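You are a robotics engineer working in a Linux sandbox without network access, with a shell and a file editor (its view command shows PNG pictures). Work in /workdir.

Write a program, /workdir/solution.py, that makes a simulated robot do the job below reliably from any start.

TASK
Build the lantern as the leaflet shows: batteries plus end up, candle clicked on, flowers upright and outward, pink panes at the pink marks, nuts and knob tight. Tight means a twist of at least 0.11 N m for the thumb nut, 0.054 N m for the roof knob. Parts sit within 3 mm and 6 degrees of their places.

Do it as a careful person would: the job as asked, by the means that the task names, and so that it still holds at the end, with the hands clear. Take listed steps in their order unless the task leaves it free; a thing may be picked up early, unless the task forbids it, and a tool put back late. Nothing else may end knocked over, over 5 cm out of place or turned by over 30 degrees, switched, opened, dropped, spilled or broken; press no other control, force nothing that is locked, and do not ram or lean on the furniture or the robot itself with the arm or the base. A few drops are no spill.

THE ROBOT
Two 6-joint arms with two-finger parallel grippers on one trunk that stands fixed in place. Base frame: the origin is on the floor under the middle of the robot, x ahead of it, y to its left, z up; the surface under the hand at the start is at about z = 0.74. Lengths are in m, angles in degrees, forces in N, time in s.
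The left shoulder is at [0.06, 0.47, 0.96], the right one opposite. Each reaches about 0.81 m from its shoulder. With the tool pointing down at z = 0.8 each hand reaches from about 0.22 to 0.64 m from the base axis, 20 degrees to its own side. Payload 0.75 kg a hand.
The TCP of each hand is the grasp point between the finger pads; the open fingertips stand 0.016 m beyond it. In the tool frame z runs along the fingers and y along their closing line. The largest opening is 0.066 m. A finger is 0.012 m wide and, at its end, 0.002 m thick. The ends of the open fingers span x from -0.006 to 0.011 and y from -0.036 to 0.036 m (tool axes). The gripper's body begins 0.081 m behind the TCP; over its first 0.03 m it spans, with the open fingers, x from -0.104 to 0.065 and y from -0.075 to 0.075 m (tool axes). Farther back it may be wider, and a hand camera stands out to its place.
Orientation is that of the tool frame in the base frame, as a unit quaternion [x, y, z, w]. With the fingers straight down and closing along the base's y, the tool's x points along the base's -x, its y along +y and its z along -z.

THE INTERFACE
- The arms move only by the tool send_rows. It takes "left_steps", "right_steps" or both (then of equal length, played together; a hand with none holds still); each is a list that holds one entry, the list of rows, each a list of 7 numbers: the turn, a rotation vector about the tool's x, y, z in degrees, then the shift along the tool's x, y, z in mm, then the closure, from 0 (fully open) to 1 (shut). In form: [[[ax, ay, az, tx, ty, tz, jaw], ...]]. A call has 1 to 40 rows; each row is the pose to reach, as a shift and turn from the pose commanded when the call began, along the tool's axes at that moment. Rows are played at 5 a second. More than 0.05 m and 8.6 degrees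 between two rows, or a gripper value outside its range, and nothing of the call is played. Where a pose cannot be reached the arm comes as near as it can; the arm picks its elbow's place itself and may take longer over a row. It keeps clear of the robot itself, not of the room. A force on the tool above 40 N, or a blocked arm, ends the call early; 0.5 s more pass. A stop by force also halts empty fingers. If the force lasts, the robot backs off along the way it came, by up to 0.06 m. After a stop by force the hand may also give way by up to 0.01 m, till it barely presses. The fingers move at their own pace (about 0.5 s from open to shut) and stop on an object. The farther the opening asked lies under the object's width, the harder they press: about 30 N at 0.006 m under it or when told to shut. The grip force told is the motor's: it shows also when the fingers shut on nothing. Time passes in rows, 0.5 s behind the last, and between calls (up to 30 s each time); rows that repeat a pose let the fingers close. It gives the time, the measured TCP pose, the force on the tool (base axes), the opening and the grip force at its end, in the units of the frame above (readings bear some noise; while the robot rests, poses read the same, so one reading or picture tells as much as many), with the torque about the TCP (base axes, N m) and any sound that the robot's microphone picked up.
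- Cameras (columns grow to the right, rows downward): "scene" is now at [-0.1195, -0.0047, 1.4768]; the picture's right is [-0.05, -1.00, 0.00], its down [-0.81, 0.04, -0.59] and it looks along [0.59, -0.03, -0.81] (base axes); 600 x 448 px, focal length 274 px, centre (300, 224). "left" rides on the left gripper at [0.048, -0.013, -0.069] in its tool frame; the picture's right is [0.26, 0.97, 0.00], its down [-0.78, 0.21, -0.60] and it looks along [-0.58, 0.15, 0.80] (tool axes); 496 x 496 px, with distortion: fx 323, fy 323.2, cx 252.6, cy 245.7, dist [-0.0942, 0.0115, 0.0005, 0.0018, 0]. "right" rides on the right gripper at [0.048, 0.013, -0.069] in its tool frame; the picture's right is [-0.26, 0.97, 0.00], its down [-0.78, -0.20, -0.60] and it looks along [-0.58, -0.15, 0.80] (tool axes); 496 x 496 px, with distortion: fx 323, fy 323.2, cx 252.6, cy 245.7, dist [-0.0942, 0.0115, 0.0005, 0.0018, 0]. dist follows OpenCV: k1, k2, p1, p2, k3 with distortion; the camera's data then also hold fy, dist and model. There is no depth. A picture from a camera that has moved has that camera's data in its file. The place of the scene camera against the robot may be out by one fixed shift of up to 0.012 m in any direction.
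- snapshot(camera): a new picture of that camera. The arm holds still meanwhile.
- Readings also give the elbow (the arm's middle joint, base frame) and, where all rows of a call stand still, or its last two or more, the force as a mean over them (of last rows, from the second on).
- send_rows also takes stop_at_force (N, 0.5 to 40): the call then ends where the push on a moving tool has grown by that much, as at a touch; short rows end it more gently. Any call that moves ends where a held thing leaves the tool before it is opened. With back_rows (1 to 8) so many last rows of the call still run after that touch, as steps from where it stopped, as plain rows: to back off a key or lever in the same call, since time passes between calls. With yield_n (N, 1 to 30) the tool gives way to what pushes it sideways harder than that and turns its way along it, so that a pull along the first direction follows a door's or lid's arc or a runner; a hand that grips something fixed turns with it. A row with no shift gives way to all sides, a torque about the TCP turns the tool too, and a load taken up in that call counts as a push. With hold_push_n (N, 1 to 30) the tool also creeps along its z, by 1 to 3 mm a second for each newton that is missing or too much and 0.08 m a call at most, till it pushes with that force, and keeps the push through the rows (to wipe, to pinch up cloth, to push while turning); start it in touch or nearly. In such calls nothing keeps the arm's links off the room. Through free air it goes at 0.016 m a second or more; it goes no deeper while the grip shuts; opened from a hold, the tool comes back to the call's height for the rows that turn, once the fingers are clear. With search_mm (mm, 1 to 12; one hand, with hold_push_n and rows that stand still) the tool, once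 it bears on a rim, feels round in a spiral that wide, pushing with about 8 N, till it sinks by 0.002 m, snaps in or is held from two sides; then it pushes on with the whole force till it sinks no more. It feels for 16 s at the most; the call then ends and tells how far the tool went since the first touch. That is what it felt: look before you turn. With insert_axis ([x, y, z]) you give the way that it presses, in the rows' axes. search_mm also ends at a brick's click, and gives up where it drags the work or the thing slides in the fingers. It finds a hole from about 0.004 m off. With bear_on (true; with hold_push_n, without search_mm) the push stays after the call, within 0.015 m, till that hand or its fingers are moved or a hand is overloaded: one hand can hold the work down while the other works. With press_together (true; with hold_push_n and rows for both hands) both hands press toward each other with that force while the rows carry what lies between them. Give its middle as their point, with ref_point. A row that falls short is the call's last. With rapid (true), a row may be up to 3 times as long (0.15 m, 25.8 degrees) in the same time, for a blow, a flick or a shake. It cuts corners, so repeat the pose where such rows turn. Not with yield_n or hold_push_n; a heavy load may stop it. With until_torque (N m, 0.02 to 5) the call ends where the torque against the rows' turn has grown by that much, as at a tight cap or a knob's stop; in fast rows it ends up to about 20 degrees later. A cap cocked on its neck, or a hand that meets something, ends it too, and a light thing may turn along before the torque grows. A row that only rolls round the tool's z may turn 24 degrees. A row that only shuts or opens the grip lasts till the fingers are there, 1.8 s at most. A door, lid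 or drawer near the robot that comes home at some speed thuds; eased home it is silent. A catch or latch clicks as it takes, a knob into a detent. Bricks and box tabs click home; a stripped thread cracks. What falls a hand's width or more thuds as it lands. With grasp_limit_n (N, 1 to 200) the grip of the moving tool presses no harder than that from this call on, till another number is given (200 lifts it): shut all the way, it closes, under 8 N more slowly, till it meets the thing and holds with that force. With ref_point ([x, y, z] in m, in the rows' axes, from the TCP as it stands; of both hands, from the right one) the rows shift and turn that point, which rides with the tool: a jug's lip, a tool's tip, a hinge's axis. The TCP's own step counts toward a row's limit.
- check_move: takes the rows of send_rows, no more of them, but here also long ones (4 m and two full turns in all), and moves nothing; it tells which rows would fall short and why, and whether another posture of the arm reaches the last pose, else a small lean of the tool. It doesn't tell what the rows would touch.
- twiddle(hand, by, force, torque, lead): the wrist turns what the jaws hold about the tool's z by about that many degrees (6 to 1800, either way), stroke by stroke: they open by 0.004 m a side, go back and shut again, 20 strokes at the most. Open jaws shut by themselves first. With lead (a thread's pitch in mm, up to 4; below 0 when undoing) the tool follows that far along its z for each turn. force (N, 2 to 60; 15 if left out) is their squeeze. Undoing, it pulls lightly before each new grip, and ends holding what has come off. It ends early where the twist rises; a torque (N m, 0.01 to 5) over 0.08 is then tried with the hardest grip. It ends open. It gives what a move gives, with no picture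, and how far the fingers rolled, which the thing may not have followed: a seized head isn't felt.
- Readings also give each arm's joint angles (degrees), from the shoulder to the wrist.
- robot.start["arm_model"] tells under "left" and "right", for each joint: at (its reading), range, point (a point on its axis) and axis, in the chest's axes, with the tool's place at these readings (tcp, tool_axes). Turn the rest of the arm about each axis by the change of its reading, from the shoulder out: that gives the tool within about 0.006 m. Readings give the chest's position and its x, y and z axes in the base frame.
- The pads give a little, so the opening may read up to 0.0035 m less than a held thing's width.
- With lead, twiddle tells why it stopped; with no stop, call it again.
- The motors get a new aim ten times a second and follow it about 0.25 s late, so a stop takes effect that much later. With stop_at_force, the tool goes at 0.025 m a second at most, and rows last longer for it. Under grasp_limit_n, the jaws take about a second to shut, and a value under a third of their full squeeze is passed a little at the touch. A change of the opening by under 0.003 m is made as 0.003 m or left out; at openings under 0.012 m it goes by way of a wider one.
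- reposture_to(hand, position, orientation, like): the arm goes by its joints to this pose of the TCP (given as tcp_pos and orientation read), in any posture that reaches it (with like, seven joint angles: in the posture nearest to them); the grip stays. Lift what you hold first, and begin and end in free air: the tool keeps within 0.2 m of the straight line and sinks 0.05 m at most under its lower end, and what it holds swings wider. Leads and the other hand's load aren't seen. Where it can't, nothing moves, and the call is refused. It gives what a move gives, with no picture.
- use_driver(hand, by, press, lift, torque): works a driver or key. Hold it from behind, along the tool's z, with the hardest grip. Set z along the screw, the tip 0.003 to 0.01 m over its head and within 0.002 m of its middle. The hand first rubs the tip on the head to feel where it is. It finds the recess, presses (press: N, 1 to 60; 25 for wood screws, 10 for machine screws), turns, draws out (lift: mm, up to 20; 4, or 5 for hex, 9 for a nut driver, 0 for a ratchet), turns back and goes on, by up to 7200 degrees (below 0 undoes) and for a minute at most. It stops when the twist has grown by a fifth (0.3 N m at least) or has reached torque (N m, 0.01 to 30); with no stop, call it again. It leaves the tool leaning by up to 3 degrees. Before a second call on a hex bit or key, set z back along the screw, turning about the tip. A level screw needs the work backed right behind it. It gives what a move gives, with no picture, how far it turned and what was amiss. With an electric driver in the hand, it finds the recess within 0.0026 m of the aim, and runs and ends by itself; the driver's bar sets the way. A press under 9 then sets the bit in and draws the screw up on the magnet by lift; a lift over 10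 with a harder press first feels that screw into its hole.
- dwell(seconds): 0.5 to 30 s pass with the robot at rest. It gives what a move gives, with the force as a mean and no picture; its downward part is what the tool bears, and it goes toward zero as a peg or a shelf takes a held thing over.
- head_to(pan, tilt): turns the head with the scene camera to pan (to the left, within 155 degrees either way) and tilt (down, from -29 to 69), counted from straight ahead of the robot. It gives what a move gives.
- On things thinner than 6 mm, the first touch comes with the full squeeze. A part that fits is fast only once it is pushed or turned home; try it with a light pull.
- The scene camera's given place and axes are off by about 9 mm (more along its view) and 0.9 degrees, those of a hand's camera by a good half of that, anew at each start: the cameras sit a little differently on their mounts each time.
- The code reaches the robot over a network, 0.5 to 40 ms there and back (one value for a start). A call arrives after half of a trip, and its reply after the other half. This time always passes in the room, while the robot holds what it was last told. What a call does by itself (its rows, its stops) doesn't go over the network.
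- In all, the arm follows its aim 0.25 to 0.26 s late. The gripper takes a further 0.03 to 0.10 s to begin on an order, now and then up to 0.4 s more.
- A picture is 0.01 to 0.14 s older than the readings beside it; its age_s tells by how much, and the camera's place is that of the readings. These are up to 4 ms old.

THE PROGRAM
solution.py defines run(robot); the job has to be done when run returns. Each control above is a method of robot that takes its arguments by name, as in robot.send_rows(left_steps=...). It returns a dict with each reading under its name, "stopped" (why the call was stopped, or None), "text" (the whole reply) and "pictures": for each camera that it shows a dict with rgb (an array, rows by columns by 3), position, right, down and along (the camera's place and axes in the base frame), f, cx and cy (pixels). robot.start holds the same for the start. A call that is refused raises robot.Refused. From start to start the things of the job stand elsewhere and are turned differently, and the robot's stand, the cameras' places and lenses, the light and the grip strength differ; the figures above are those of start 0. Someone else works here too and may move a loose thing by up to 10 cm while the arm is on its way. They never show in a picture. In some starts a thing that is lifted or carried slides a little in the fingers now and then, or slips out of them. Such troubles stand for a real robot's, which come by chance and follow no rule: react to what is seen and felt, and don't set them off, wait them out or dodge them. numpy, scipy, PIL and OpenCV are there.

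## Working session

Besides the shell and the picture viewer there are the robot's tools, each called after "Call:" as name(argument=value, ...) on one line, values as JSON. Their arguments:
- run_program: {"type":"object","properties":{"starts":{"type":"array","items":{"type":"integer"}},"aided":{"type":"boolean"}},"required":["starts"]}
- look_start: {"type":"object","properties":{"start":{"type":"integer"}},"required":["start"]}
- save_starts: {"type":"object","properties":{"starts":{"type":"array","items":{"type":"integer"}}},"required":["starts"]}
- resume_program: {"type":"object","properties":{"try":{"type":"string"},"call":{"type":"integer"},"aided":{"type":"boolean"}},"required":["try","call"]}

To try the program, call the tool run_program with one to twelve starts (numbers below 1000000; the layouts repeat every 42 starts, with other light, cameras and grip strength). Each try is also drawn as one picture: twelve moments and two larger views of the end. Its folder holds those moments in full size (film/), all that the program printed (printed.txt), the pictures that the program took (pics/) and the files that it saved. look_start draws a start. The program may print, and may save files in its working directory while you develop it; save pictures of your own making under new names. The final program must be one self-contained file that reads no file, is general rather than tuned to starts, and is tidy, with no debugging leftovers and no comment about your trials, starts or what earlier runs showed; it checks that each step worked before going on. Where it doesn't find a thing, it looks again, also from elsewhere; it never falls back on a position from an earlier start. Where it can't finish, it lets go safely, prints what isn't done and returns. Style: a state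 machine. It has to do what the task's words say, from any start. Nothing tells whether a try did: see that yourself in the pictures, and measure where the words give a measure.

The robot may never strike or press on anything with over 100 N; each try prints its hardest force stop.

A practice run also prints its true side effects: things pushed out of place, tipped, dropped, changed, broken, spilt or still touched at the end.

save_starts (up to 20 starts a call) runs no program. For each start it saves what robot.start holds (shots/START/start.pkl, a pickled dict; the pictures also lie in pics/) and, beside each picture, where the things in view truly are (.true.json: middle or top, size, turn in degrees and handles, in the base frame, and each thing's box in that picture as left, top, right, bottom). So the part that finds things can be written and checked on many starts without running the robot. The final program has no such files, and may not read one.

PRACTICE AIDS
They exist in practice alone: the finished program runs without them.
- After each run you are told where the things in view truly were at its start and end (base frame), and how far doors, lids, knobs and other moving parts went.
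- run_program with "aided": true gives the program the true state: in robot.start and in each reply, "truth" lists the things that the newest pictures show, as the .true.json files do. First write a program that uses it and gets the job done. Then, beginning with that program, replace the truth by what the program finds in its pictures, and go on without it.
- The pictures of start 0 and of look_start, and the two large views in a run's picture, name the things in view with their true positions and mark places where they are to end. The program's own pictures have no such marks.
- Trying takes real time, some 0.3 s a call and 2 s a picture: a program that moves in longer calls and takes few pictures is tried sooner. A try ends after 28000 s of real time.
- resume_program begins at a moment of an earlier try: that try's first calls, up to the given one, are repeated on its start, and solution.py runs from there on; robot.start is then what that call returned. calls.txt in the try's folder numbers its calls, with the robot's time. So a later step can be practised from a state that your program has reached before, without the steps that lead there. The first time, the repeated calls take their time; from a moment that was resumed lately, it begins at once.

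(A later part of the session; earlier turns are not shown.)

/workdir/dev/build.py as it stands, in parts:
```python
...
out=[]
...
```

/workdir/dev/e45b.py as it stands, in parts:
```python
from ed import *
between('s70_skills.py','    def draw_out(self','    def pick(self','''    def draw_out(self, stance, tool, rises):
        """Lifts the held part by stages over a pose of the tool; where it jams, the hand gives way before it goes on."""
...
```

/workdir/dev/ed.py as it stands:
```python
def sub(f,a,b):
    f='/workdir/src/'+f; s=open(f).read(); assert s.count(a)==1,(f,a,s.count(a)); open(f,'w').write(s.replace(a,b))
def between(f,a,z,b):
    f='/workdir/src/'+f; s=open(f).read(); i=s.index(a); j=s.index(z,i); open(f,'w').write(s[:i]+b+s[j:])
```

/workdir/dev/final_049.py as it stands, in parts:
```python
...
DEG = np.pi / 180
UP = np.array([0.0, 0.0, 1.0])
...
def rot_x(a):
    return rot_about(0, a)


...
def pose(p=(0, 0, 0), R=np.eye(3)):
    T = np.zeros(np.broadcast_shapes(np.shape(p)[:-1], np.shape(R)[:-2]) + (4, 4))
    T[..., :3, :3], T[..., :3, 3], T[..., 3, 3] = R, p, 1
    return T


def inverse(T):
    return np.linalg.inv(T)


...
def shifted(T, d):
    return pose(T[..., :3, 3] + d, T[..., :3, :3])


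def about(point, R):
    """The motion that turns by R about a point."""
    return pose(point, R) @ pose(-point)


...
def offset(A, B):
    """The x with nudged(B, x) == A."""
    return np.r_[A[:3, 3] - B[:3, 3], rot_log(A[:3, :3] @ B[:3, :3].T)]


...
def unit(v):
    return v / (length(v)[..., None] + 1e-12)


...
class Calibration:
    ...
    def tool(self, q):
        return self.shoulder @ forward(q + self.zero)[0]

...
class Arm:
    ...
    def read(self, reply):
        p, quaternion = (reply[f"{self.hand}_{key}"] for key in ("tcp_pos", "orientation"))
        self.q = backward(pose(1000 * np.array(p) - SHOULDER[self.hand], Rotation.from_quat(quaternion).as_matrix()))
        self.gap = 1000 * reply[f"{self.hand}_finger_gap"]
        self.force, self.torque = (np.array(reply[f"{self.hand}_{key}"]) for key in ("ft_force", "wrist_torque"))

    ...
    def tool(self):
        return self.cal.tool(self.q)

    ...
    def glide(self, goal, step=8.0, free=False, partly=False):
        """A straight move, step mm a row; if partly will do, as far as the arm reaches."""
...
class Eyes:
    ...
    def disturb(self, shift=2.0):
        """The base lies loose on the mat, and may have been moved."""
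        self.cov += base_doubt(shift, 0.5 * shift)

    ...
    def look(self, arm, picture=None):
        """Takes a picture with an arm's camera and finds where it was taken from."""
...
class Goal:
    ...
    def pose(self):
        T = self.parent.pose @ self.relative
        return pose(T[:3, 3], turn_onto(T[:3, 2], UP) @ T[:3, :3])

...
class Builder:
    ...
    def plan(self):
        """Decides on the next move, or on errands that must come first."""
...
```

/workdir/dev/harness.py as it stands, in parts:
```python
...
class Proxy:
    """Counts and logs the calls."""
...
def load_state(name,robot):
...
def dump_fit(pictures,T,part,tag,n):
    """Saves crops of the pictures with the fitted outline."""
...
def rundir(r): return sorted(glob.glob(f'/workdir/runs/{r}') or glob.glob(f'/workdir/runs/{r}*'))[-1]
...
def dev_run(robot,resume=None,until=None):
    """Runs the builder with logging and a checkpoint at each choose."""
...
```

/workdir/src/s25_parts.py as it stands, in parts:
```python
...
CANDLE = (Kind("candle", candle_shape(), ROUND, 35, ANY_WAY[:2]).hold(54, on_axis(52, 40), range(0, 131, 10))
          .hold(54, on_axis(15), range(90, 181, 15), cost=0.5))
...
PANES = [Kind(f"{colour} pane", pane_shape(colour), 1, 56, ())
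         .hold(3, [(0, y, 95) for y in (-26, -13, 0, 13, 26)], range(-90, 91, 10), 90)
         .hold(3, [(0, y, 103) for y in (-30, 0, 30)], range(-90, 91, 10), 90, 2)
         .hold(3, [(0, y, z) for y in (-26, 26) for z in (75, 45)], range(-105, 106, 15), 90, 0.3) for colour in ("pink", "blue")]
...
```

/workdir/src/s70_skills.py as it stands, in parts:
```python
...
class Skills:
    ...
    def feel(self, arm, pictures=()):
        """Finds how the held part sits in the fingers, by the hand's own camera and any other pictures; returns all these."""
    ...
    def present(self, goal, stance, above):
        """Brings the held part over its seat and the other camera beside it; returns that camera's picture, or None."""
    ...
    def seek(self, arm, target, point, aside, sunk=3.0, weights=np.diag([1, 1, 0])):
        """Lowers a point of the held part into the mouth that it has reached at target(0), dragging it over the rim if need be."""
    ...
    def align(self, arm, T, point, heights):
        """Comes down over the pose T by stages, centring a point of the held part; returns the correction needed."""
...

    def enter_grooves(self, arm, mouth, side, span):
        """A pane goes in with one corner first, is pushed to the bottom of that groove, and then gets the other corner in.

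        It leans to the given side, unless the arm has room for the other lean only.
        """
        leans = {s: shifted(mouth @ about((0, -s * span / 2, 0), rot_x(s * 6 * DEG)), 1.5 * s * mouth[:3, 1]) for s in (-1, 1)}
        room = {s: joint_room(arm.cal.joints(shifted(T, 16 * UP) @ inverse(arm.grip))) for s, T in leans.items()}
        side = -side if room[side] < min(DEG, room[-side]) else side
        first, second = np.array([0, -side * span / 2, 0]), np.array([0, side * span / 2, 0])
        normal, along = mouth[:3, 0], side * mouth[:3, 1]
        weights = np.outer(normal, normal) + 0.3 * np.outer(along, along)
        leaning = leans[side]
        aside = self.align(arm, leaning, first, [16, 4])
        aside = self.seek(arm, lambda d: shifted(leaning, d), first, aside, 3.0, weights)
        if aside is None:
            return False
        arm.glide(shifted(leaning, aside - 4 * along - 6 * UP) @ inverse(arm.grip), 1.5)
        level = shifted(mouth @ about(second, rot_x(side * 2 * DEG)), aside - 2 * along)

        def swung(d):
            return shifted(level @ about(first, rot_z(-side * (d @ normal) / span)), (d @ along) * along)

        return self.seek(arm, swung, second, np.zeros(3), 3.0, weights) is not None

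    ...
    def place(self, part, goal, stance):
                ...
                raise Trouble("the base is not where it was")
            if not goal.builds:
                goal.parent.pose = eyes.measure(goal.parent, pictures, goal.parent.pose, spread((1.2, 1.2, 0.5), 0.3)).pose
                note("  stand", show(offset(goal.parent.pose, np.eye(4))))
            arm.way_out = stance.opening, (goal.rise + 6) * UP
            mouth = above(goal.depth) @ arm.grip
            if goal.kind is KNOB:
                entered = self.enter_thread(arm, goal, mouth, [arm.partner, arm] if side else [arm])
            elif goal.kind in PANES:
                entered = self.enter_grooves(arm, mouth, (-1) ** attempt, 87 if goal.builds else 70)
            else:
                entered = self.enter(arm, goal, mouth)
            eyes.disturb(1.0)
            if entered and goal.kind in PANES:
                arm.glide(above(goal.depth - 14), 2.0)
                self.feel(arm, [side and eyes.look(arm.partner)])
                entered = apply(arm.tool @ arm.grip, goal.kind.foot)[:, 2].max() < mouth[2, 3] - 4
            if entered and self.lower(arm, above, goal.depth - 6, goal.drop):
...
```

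```bash
cd /workdir/dev; python - <<'E'
from ed import *
sub('s70_skills.py','about((0, -s * span / 2, 0), rot_x(s * 6 * DEG))','about(np.array([0, -s * span / 2, 0]), rot_x(s * 6 * DEG))')
E
cat > /workdir/dev/exp_candle.py <<'E'
import sys; sys.path.insert(0,'/workdir/dev')
from harness import *
def experiment(robot,run,n):
    robot=Proxy(robot,n); b=load_state(f'{rundir(run)}/ck{n}.pkl',robot)
    print(b.plan().__name__)
    sk,stance,goal,eyes=b.skills,b.move,b.goal,b.eyes; arm=stance.arm
    variant = inverse(shifted(goal.pose, goal.drop * UP)) @ stance.part_pose
    def above(h): return shifted(goal.pose @ variant, h * UP) @ inverse(arm.grip)
    side=sk.present(goal,stance,above)
    radial=unit((goal.pose[:3,3]-arm.cal.shoulder[:3,3])*(1,1,0)); tang=np.cross(UP,radial)
    print('radial',radial,'tool z',arm.tool[:3,2],'tool y',arm.tool[:3,1])
    k=0
    for r,t in [(0,0),(-1.2,0),(1.2,0),(0,1.2),(0,-1.2),(-2.4,0),(2.4,0),(0,0),(-1.2,0),(1.2,0),(-1.2,1.2),(-1.2,-1.2),(0,0),(-1.2,0),(1.2,0)]:
        sk.feel(arm,[side]); k+=1
        mouth=above(goal.depth)@arm.grip
        def miss():
            x=offset(arm.tool@arm.grip,mouth); return np.r_[x[:3]@radial,x[:3]@tang,x[2],x[3:]@radial/DEG,x[3:]@tang/DEG].round(1)
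        aim=shifted(mouth,r*radial+t*tang)
        aside=sk.align(arm,aim,np.zeros(3),[4]); out=[miss()]
        for d in (6,11):
            arm.glide(shifted(aim,aside-d*UP)@inverse(arm.grip),2.0); out.append(miss())
        if out[-1][2]>-8:
            p=eyes.look(arm.partner); dump_fit([p,eyes.look(arm)],arm.tool@arm.grip,arm.held,f'stuck{k}',robot.n)
            for drag in (3,6):
                arm.glide(shifted(aim,aside-11*UP-drag*radial)@inverse(arm.grip),1.0); out.append(miss())
                if out[-1][2]<-8: break
        if out[-1][2]<-8:
            arm.glide(above(13),5.0); out.append(miss())
        print('TRIAL',k,(r,t),*out,flush=True)
        eyes.disturb(1.0)
        arm.glide(above(goal.drop+goal.rise-2),4.0); side=side and eyes.look(arm.partner)
E
cat > /workdir/solution.py <<'E'
import sys; sys.path.insert(0,'/workdir/dev')
from exp_candle import *
def run(robot): experiment(robot,'044_start122',209)
E
ls /workdir/runs/044_start122/ck209.pkl
```

```text
/workdir/runs/044_start122/ck209.pkl
```

Call:
resume_program(try="044_start122", call=209)

```text
start 122: the program ran to its end; ended at 588 s after 160 calls; force stops 0; side effects: lan candle is still touched; picture: runs/050_start122/film.png
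truly, at the start (base frame, m): battery holder middle [0.365, -0.078, 0.774], turned 68.0 degrees; battery middle [0.658, 0.075, 0.765], turned 148.0 degrees; battery middle [0.505, 0.141, 0.776], turned -148.0 degrees; corner post middle [0.595, 0.15, 0.811], turned -90.0 degrees; corner post middle [0.595, 0.21, 0.811], turned -90.0 degrees; corner post middle [0.595, 0.27, 0.811], turned -90.0 degrees; corner post middle [0.595, 0.33, 0.811], turned -90.0 degrees; pink flower pane middle [0.603, -0.18, 0.807], turned -90.0 degrees; blue flower pane middle [0.603, -0.31, 0.807], turned -90.0 degrees; pink flower pane middle [0.533, -0.18, 0.807], turned -90.0 degrees; blue flower pane middle [0.533, -0.31, 0.807], turned -90.0 degrees; top frame middle [0.44, 0.3, 0.768], turned -90.0 degrees; lantern roof middle [0.354, 0.157, 0.778], turned 116.0 degrees; candle middle [0.455, -0.245, 0.793], turned 90.0 degrees; thumb nut middle [0.311, -0.141, 0.746], turned -100.0 degrees; thumb nut middle [0.402, -0.199, 0.757], turned -175.0 degrees
truly, at the end (base frame, m): battery holder middle [0.532, 0.002, 0.79], turned 90.0 degrees; battery middle [0.532, 0.012, 0.801], turned 103.0 degrees; battery middle [0.531, -0.008, 0.801], turned -167.0 degrees; corner post middle [0.507, 0.175, 0.811], turned -179.0 degrees; corner post middle [0.595, 0.21, 0.811], turned -90.0 degrees; corner post middle [0.595, 0.27, 0.811], turned -90.0 degrees; corner post middle [0.595, 0.33, 0.811], turned -90.0 degrees; pink flower pane middle [0.603, -0.18, 0.807], turned -90.0 degrees; blue flower pane middle [0.603, -0.31, 0.807], turned -90.0 degrees; pink flower pane middle [0.533, -0.18, 0.807], turned -90.0 degrees; blue flower pane middle [0.533, -0.31, 0.807], turned -90.0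 degrees; top frame middle [0.44, 0.3, 0.768], turned -90.0 degrees; lantern roof middle [0.354, 0.157, 0.778], turned 116.0 degrees; candle middle [0.534, 0.001, 0.876], turned 166.0 degrees; thumb nut middle [0.311, -0.141, 0.746], turned -100.0 degrees; thumb nut middle [0.402, -0.199, 0.757], turned -175.0 degrees
.8   0.1   0.3]
  in hand [0.74 0.66] [-0.07 -0.19 -0.18  0.05  0.02 -0.01]  [0.55 0.75 0.12]
  hover miss [ 0.53 -0.53 -0.89] [-0.45  1.18  0.  ]
TRIAL 7 (2.4, 0) [ 2.4 -0.7  3.1 -0.   0.1] [ 4.4 -1.2  0.8 -0.5 -0.6] [ 6.1 -1.2  0.8 -0.7 -1.1] [ 4.8  0.5  0.9 -0.2 -1.3] [ 2.2  0.5  0.8 -0.2 -1.3]
  in hand [0.73 0.68] [ 0.18  0.07 -0.36  0.05  0.28 -0.07]  [1.48 1.89 0.1 ]
  hover miss [ 0.04  0.62 -1.52] [-0.73  1.94  0.  ]
TRIAL 8 (0, 0) [0.5 0.4 2.5 0.  0.3] [ 2.9 -1.   0.1 -0.8 -0.6] [ 4.3 -1.  -0.2 -0.9 -1. ] [ 2.4 -0.9 -0.3 -0.8 -1. ] [-2.4  0.9 -4.  -0.1 -0.8]
  in hand [0.72 0.68] [-0.16  0.1   0.29  0.01  1.8  -0.09]  [1.78 1.99 0.05]
  hover miss [ 0.56 -0.35 -0.08] [-2.13  1.65  0.  ]
TRIAL 9 (-1.2, 0) [-1.1 -0.6  3.9 -0.  -0.1] [-1.7  0.4 -4.9 -0.  -0.1] [ -2.    0.4 -11.8  -0.1   0.2] [ -0.6  -0.5 -23.7  -0.1   0.1]
  in hand [0.76 0.71] [-0.11 -0.13 -0.06  0.02  0.01  0.02]  [1.88 2.23 0.08]
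  hover miss [ 0.06 -0.45 -1.02] [-1.39  1.5   0.  ]
TRIAL 10 (1.2, 0) [ 0.9 -0.4  3.   0.1 -0. ] [ 3.6 -0.7  0.  -0.5 -0.5] [ 4.7 -1.1 -0.2 -0.8 -1. ] [ 3.  -1.  -0.2 -0.8 -1.3] [ 0.1 -1.1 -0.2 -0.7 -1.3]
  in hand [0.73 0.67] [-0.03  0.03 -0.14  0.02  2.29 -0.04]  [1.97 2.4  0.1 ]
  hover miss [ 0.24  0.48 -0.97] [-0.53  1.98  0.  ]
TRIAL 11 (-1.2, 1.2) [-0.7  1.4  3.   0.1  0.4] [ 2.3  0.8 -0.1 -0.8 -0.6] [ 3.7  0.6 -0.4 -1.1 -1.1] [ 1.1  0.1 -0.3 -0.9 -1.4] [-3.1  1.2 -4.8 -0.2 -0.8]
  in hand [0.77 0.66] [-0.04 -0.02  0.07  0.03  1.97 -0.06]  [2.03 2.38 0.09]
  hover miss [-0.2  -0.14 -0.68] [0. 0. 0.]
TRIAL 12 (-1.2, -1.2) [-1.4 -1.2  3.3  0.   0.2] [-0.9 -2.3 -5.4  0.1 -0.3] [ -1.1  -2.6 -10.5  -0.   -0.2] [ -0.3  -2.3 -23.5  -0.1  -0.1]
  in hand [0.77 0.7 ] [ 0.02  0.    0.02  0.01 -0.05 -0.  ]  [2.05 2.37 0.07]
  hover miss [ 0.32 -1.03 -2.3 ] [-1.2   1.87  0.  ]
TRIAL 13 (0, 0) [-0.5 -1.   1.7  0.1  0.4] [ 3.   0.1  0.3 -0.5 -0.9] [ 4.7 -0.3 -0.5 -0.8 -1.2] [ 1.8 -0.5 -0.2 -0.7 -1.2] [-1.2 -1.  -0.3 -0.7 -1.2]
  in hand [0.76 0.65] [ 0.11 -0.02 -0.3  -0.    0.93  0.02]  [2.02 2.36 0.09]
  hover miss [ 0.46 -0.05 -0.56] [ 0.59 -0.34  0.  ]
TRIAL 14 (-1.2, 0) [-0.9 -0.4  3.4 -0.1  0.1] [-1.3 -0.9 -6.8 -0.1 -0.1] [ -1.1  -0.7 -11.4  -0.2  -0. ] [ -0.3  -1.2 -24.1  -0.2  -0.2]
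  in hand [0.76 0.72] [-0.    0.01 -0.04  0.   -0.07 -0.02]  [2.01 2.37 0.07]
  hover miss [-0.07 -0.58 -1.02] [0. 0. 0.]
TRIAL 15 (1.2, 0) [ 0.7 -0.4  3.  -0.1 -0.1] [ 2.8 -2.3 -0.  -0.5 -0.4] [ 5.2 -2.6 -1.1 -0.9 -0.9] [ 2.3 -2.8 -0.8 -0.6 -0.9] [-0.5 -3.4 -0.9 -0.7 -1. ]
```

```bash
cd /workdir; grep -h "TRIAL\|radial" runs/050_start122/printed.txt; ls runs/050_start122 | head -30
```

```text
radial [ 0.7   0.71 -0.  ] tool z [ 0.82  0.46 -0.34] tool y [-0.5   0.87 -0.  ]
TRIAL 1 (0, 0) [-0.1 -0.5  3.5  0.1  0. ] [-1.3  0.2 -9.1  0.1  0.4] [ -2.2   0.1 -14.8   0.1   0.6] [ -0.8   0.1 -26.7  -0.1   0.5]
TRIAL 2 (-1.2, 0) [-1.7  0.   2.1  0.2  0.4] [-1.9 -2.2 -8.  -0.2  0.1] [ -2.3  -2.  -12.2  -0.1  -0. ] [ -0.9  -1.7 -24.9  -0.1   0.4]
TRIAL 3 (1.2, 0) [0.8 0.3 2.5 0.  0.3] [ 4.  -0.5 -0.  -0.8 -0.6] [ 4.8 -0.8  0.2 -0.8 -0.9] [ 3.  -0.9  0.  -0.6 -1.1] [ 1.4 -1.3  0.4 -0.7 -1.3]
TRIAL 4 (0, 1.2) [-0.2  0.5  3.5  0.1  0. ] [ -2.3   0.3 -10.4   0.    0.4] [ -2.5   0.2 -14.1   0.    0.4] [ -0.5  -0.8 -24.   -0.   -0.1]
TRIAL 5 (0, -1.2) [ 0.3 -1.4  2.6  0.  -0. ] [ 0.3 -1.3 -5.5  0.1  0.2] [ 1.7 -1.6 -5.1 -0.2 -0.4] [-0.7 -2.5 -7.2  0.1 -0.5] [ -4.   -2.5 -10.7   0.1  -0.4] [ -0.5  -1.8 -23.6   0.1   0.1]
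TRIAL 6 (-2.4, 0) [-3.  -0.2  3.   0.1  0.2] [-2.9  1.2 -6.4  0.   0.3] [ -3.    1.5 -11.5  -0.    0.3] [ -0.7  -0.2 -23.8   0.1   0.3]
TRIAL 7 (2.4, 0) [ 2.4 -0.7  3.1 -0.   0.1] [ 4.4 -1.2  0.8 -0.5 -0.6] [ 6.1 -1.2  0.8 -0.7 -1.1] [ 4.8  0.5  0.9 -0.2 -1.3] [ 2.2  0.5  0.8 -0.2 -1.3]
TRIAL 8 (0, 0) [0.5 0.4 2.5 0.  0.3] [ 2.9 -1.   0.1 -0.8 -0.6] [ 4.3 -1.  -0.2 -0.9 -1. ] [ 2.4 -0.9 -0.3 -0.8 -1. ] [-2.4  0.9 -4.  -0.1 -0.8]
TRIAL 9 (-1.2, 0) [-1.1 -0.6  3.9 -0.  -0.1] [-1.7  0.4 -4.9 -0.  -0.1] [ -2.    0.4 -11.8  -0.1   0.2] [ -0.6  -0.5 -23.7  -0.1   0.1]
TRIAL 10 (1.2, 0) [ 0.9 -0.4  3.   0.1 -0. ] [ 3.6 -0.7  0.  -0.5 -0.5] [ 4.7 -1.1 -0.2 -0.8 -1. ] [ 3.  -1.  -0.2 -0.8 -1.3] [ 0.1 -1.1 -0.2 -0.7 -1.3]
TRIAL 11 (-1.2, 1.2) [-0.7  1.4  3.   0.1  0.4] [ 2.3  0.8 -0.1 -0.8 -0.6] [ 3.7  0.6 -0.4 -1.1 -1.1] [ 1.1  0.1 -0.3 -0.9 -1.4] [-3.1  1.2 -4.8 -0.2 -0.8]
TRIAL 12 (-1.2, -1.2) [-1.4 -1.2  3.3  0.   0.2] [-0.9 -2.3 -5.4  0.1 -0.3] [ -1.1  -2.6 -10.5  -0.   -0.2] [ -0.3  -2.3 -23.5  -0.1  -0.1]
TRIAL 13 (0, 0) [-0.5 -1.   1.7  0.1  0.4] [ 3.   0.1  0.3 -0.5 -0.9] [ 4.7 -0.3 -0.5 -0.8 -1.2] [ 1.8 -0.5 -0.2 -0.7 -1.2] [-1.2 -1.  -0.3 -0.7 -1.2]
TRIAL 14 (-1.2, 0) [-0.9 -0.4  3.4 -0.1  0.1] [-1.3 -0.9 -6.8 -0.1 -0.1] [ -1.1  -0.7 -11.4  -0.2  -0. ] [ -0.3  -1.2 -24.1  -0.2  -0.2]
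TRIAL 15 (1.2, 0) [ 0.7 -0.4  3.  -0.1 -0.1] [ 2.8 -2.3 -0.  -0.5 -0.4] [ 5.2 -2.6 -1.1 -0.9 -0.9] [ 2.3 -2.8 -0.8 -0.6 -0.9] [-0.5 -3.4 -0.9 -0.7 -1. ]
calls.txt
film
film.png
fit0237_000.jpg
fit0256_001.jpg
fit0277_002.jpg
fit0291_003.jpg
fit0314_004.jpg
fit0326_005.jpg
fit0347_006.jpg
fit0365_007.jpg
pics
printed.txt
solution.py
```

```bash
cd /workdir/dev; python - <<'E'
from ed import *
sub('s70_skills.py','''    def enter_grooves(self''','''    def enter_sleeve(self, arm, mouth, inset):
        """On touching, the soft arm drifts away from its shoulder and wedges the candle; so it aims a little short, and feels deeper."""
        aim = shifted(mouth, -inset * unit((mouth[:3, 3] - arm.cal.shoulder[:3, 3]) * (1, 1, 0)))
        aside = self.align(arm, aim, np.zeros(3), [4])
        return self.seek(arm, lambda d: shifted(aim, d), np.zeros(3), aside, 8.0) is not None

    def enter_grooves(self''')
sub('s70_skills.py','''            elif goal.kind in PANES:
                entered = self.enter_grooves''','''            elif goal.kind is CANDLE:
                entered = self.enter_sleeve(arm, mouth, (1.2, 2.4, 0.0, 1.2)[attempt])
            elif goal.kind in PANES:
                entered = self.enter_grooves''')
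E
cat > /workdir/solution.py <<'E'
import sys; sys.path.insert(0,'/workdir/dev')
from harness import *
def run(robot): dev_run(robot, resume=('044_start122',209), until=10)
E
```

```text
(no output)
```

Call:
resume_program(try="044_start122", call=209)

```text
start 122: the program ran to its end; ended at 926 s after 347 calls; force stops 0; side effects: none; picture: runs/051_start122/film.png
truly, at the start (base frame, m): battery holder middle [0.365, -0.078, 0.774], turned 68.0 degrees; battery middle [0.658, 0.075, 0.765], turned 148.0 degrees; battery middle [0.505, 0.141, 0.776], turned -148.0 degrees; corner post middle [0.595, 0.15, 0.811], turned -90.0 degrees; corner post middle [0.595, 0.21, 0.811], turned -90.0 degrees; corner post middle [0.595, 0.27, 0.811], turned -90.0 degrees; corner post middle [0.595, 0.33, 0.811], turned -90.0 degrees; pink flower pane middle [0.603, -0.18, 0.807], turned -90.0 degrees; blue flower pane middle [0.603, -0.31, 0.807], turned -90.0 degrees; pink flower pane middle [0.533, -0.18, 0.807], turned -90.0 degrees; blue flower pane middle [0.533, -0.31, 0.807], turned -90.0 degrees; top frame middle [0.44, 0.3, 0.768], turned -90.0 degrees; lantern roof middle [0.354, 0.157, 0.778], turned 116.0 degrees; candle middle [0.455, -0.245, 0.793], turned 90.0 degrees; thumb nut middle [0.311, -0.141, 0.746], turned -100.0 degrees; thumb nut middle [0.402, -0.199, 0.757], turned -175.0 degrees
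truly, at the end (base frame, m): corner post middle [0.58, 0.05, 0.827], turned 91.0 degrees; corner post middle [0.481, 0.05, 0.827], turned -90.0 degrees; corner post middle [0.48, -0.05, 0.827], turned -90.0 degrees; corner post middle [0.581, -0.05, 0.827], turned -90.0 degrees; pink flower pane middle [0.602, -0.18, 0.807], turned -90.0 degrees; blue flower pane middle [0.602, -0.31, 0.807], turned -90.0 degrees; pink flower pane middle [0.581, 0.0, 0.829], turned 90.0 degrees; blue flower pane middle [0.53, -0.049, 0.829], turned 0.0 degrees; top frame middle [0.44, 0.3, 0.768], turned -90.0 degrees; lantern roof middle [0.354, 0.157, 0.778], turned 116.0 degrees; candle middle [0.531, 0.0, 0.819], turned 165.0 degrees; thumb nut middle [0.311, -0.141, 0.746], turned -100.0 degrees; thumb nut middle [0.402, -0.199, 0.757], turned -175.0 degrees; thumb nut middle [0.298, -0.279, 0.746], turned -28.0 degrees; thumb nut middle [0.401, -0.299, 0.757], turned 14.0 degrees; roof knob middle [0.425, -0.372, 0.76], turned -60.0 degrees
03), 'hand_over', '', 36)
[453] hand_over pink pane
  in hand [0.58 0.75] [ 0.85  0.38 -0.39 -0.07  0.51 -0.1 ]  [0.64 0.2  0.23]
  approach miss [ 0.28  0.21 -0.38]
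  gap 1.9 of 3.0
  in hand [0.66 0.65] [-0.66  0.18  1.21  0.06 -0.6  -0.07]  [0.64 0.19 0.22]
[467] plan pink pane
  chain (np.float64(3.0486520201625313), 'place', 'left', 36)
[467] place pink pane
  in hand [0.76 0.77] [ 0.78 -0.07 -0.66 -0.02  0.29  0.05]  [0.66 0.18 0.2 ]
  hover miss [-0.48 -0.18 -0.64] [-1.24 -1.6   0.  ]
  hover miss [ 0.57  0.52 -1.6 ] [-0.02 -1.25  0.  ]
  entered [ 0.83 -0.63 -3.47]
  entered [ 0.93  0.06 -5.38]
  in hand [0.76 0.75] [-0.17 -0.04  0.12 -0.08 -0.15  0.03]  [0.81 0.26 0.16]
  down 92.8 [0.33 0.07 0.4 ]
  down 77.6 [0.09 0.14 1.56]
  down 62.4 [-0.6   0.32  0.98]
  down 47.2 [0.03 0.   0.59]
  down 32.0 [-0.14 -0.32 -2.72]
[498] verify pink pane
  seat (array([0.98, 0.62]), array([ 0.14, -0.06,  0.32, -0.74,  0.01,  0.16]))
  seated [ 0.14 -0.06  0.32 -0.74  0.01  0.16] base [0.45 0.09 0.04]
[500] advance pink pane
The pink pane is in its place.
[500] choose 
  time 532 cpu 44
[500] inspect blue pane
  seen [   3. -310.   56.] [('pane', 74, 96, 2, 3), ('pane', 74, 99, 2, 3)]
[508] plan blue pane
  chain (np.float64(1.1988692781637518), 'place', 'right', 24)
[508] pick blue pane
  before grasp 0.71 86 [-0.29 -0.05 -0.06  0.36  0.07 -0.14]
  approach miss [-0.62 -0.39 -0.91]
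  gap 1.9 of 3.0
  in hand [0.66] [-1.36 -0.42  0.66 -0.52  0.45 -0.08]  [0.54 0.1  0.06]
[521] plan blue pane
  chain (np.float64(0.7049441541900171), 'place', 'right', 24)
[521] place blue pane
  in hand [0.72 0.72] [ 1.41  0.31 -1.14  0.48 -0.62  0.31]  [0.59 0.22 0.08]
  hover miss [ 0.37  0.57 -0.94] [1.61 0.28 0.  ]
  hover miss [-1.09  0.73 -1.95] [ 1.36 -0.11  0.  ]
  entered [-0.37  0.85 -8.54]
  entered [ -2.92   1.05 -10.27]
  in hand [0.67 0.69] [ 0.37  0.02  0.47  0.05  0.06 -0.08]  [0.77 0.39 0.14]
  down 90.4 [-1.29 -0.42 -1.69]
  down 72.8 [-1.26  0.11 -1.63]
  down 55.2 [-1.3   0.22 -1.67]
  down 37.6 [-1.25  0.08 -2.09]
  down 20.0 [-0.82  0.56 -5.23]
[550] verify blue pane
  seat (array([0.84, 0.94]), array([-0.01, -0.11, -0.71, -0.12, -0.35, -0.04]))
  seated [-0.01 -0.11 -0.71 -0.12 -0.35 -0.04] base [0.75 0.67 0.12]
[552] advance blue pane
The blue pane is in its place.
[552] choose 
  time 639 cpu 49
[552] finish 
Not done: blue pane, pink pane, top frame, thumb nut, thumb nut, thumb nut, thumb nut, roof, roof knob
calls 556 time 644 cpu 50 MB 204 goals left 9
```

```bash
cd /workdir; grep -n "Trouble\|Traceback" runs/051_start122/printed.txt; sed -n 1,14p runs/051_start122/printed.txt; cp -r src dev/src_bak8; cd dev; python build.py /workdir/solution.py; cp /workdir/solution.py final_052.py; cd ..; python -c "import ast;ast.parse(open('solution.py').read())"; python -m pyflakes solution.py 2>&1 | head; wc -l solution.py; awk 'length>140' solution.py | wc -l; diff dev/final_049.py solution.py
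for s in 253 257 260 263 266 270 273 277 281 284 287 290; do echo -n "$((s%42)) "; done
```

```text
120:Trouble: the corner post is not where it was
[209] plan candle
  chain (np.float64(0.9495592671941137), 'place', 'right', 0.0)
[209] place candle
  in hand [0.76 0.68] [-0.16  0.09  0.85 -0.02 -0.04 -0.02]  [0.1  0.42 0.03]
  hover miss [ 0.22  0.71 -1.09] [0. 0. 0.]
  entered [ -0.72  -1.46 -13.41]
  down 13.25 [ 0.17 -1.75 -2.17]
  down -4.0 [1.84 0.19 1.08]
  press 8 [ 0.14  0.07 -0.43] [-4.8 -5.5 15.6]
  press 14 [-0.15  0.1  -0.78] [-4.5 -4.6 21.2]
   !! call 224 heard: snap
  press 20 [-0.86  0.29 -2.23] [-4.2 -4.3 28. ]
[227] verify candle
  seat (array([0.72, 0.56]), array([ 0.08, -0.77, -0.24, -0.06,  0.01, -0.01]))
undefined set()
unused []
unread attrs []
2880 lines; longest 140 ; over 140: 0
python3.13: No module named pyflakes
2879 solution.py
0
2359a2360,2365
>     def enter_sleeve(self, arm, mouth, inset):
>         """On touching, the soft arm drifts away from its shoulder and wedges the candle; so it aims a little short, and feels deeper."""
>         aim = shifted(mouth, -inset * unit((mouth[:3, 3] - arm.cal.shoulder[:3, 3]) * (1, 1, 0)))
>         aside = self.align(arm, aim, np.zeros(3), [4])
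>         return self.seek(arm, lambda d: shifted(aim, d), np.zeros(3), aside, 8.0) is not None
> 
2361c2367,2373
<         """A pane goes in with one corner first, is pushed to the bottom of that groove, and then gets the other corner in."""
---
>         """A pane goes in with one corner first, is pushed to the bottom of that groove, and then gets the other corner in.
> 
>         It leans to the given side, unless the arm has room for the other lean only.
>         """
>         leans = {s: shifted(mouth @ about(np.array([0, -s * span / 2, 0]), rot_x(s * 6 * DEG)), 1.5 * s * mouth[:3, 1]) for s in (-1, 1)}
>         room = {s: joint_room(arm.cal.joints(shifted(T, 16 * UP) @ inverse(arm.grip))) for s, T in leans.items()}
>         side = -side if room[side] < min(DEG, room[-side]) else side
2365c2377
<         leaning = shifted(mouth @ about(first, rot_x(side * 6 * DEG)), 1.5 * along)
---
>         leaning = leans[side]
2434a2447,2448
>             elif goal.kind is CANDLE:
>                 entered = self.enter_sleeve(arm, mouth, (1.2, 2.4, 0.0, 1.2)[attempt])
1 5 8 11 14 18 21 25 29 32 35 38 
```

```bash
cd /workdir; sed -n 112,135p runs/051_start122/printed.txt | cut -c1-220
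```

```text
  seat (array([0.87, 0.7 ]), array([ 0.32, -0.25,  0.02, -0.01,  0.  ,  0.3 ]))
  seated [ 0.32 -0.25  0.02 -0.01  0.    0.3 ] base [0.66 0.3  0.21]
[374] advance corner post
The corner post is in its place.
[374] choose 
  time 315 cpu 22
[374] inspect corner post
  seen [ 65. 270.  60.] [('post', 82, 24, 2, 0), ('post', 82, 24, 2, 0), ('post', 82, 24, 2, 0), ('post', 55, 72, 2, 0)]
Trouble: the corner post is not where it was
[383] recover corner post
[383] search corner post
  seen [ 168. -216.    0.] [('post', 62, 100, 1, 89), ('post', 61, 100, 1, 90), ('post', 51, 100, 1, 89), ('post', 50, 100, 1, 90)]
  seen [ 188. -264.    0.] [('post', 61, 100, 1, 89), ('post', 61, 100, 1, 90), ('post', 62, 100, 1, 89), ('post', 53, 100, 1, 90)]
  seen [ 104. -188.   11.] [('post', 32, 100, 0, 89), ('post', 30, 100, 0, 89), ('post', 0, 0, 0, 0), ('post', 0, 0, 0, 0)]
  seen [ 128. -252.    0.] [('post', 62, 100, 1, 90), ('post', 44, 100, 1, 89), ('post', 45, 100, 1, 89), ('post', 45, 100, 1, 90)]
  seen [ 100. -136.   11.] [('post', 35, 100, 1, 89), ('post', 32, 51, 0, 90), ('post', 32, 51, 0, 89), ('post', 27, 51, 0, 90)]
  seen [136. -80.   0.] [('post', 48, 28, 1, 89), ('post', 37, 50, 1, 29), ('post', 48, 0, 1, 90), ('post', 28, 50, 0, 29)]
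  seen [ 152. -164.    0.] [('post', 55, 100, 1, 89), ('post', 51, 100, 1, 90), ('post', 38, 100, 1, 89), ('post', 35, 100, 1, 89)]
  seen [ 76. 268.  11.] [('post', 85, 34, 3, 0), ('post', 85, 34, 3, 0), ('post', 85, 34, 3, 0), ('post', 38, 42, 2, 0)]
  searched 2 4 []
[391] choose corner post
  time 337 cpu 28
[391] inspect corner post
  seen [ 66. 270.  60.] [('post', 82, 81, 2, 0), ('post', 82, 81, 2, 0), ('post', 82, 81, 2, 0), ('post', 82, 83, 2, 0)]
```

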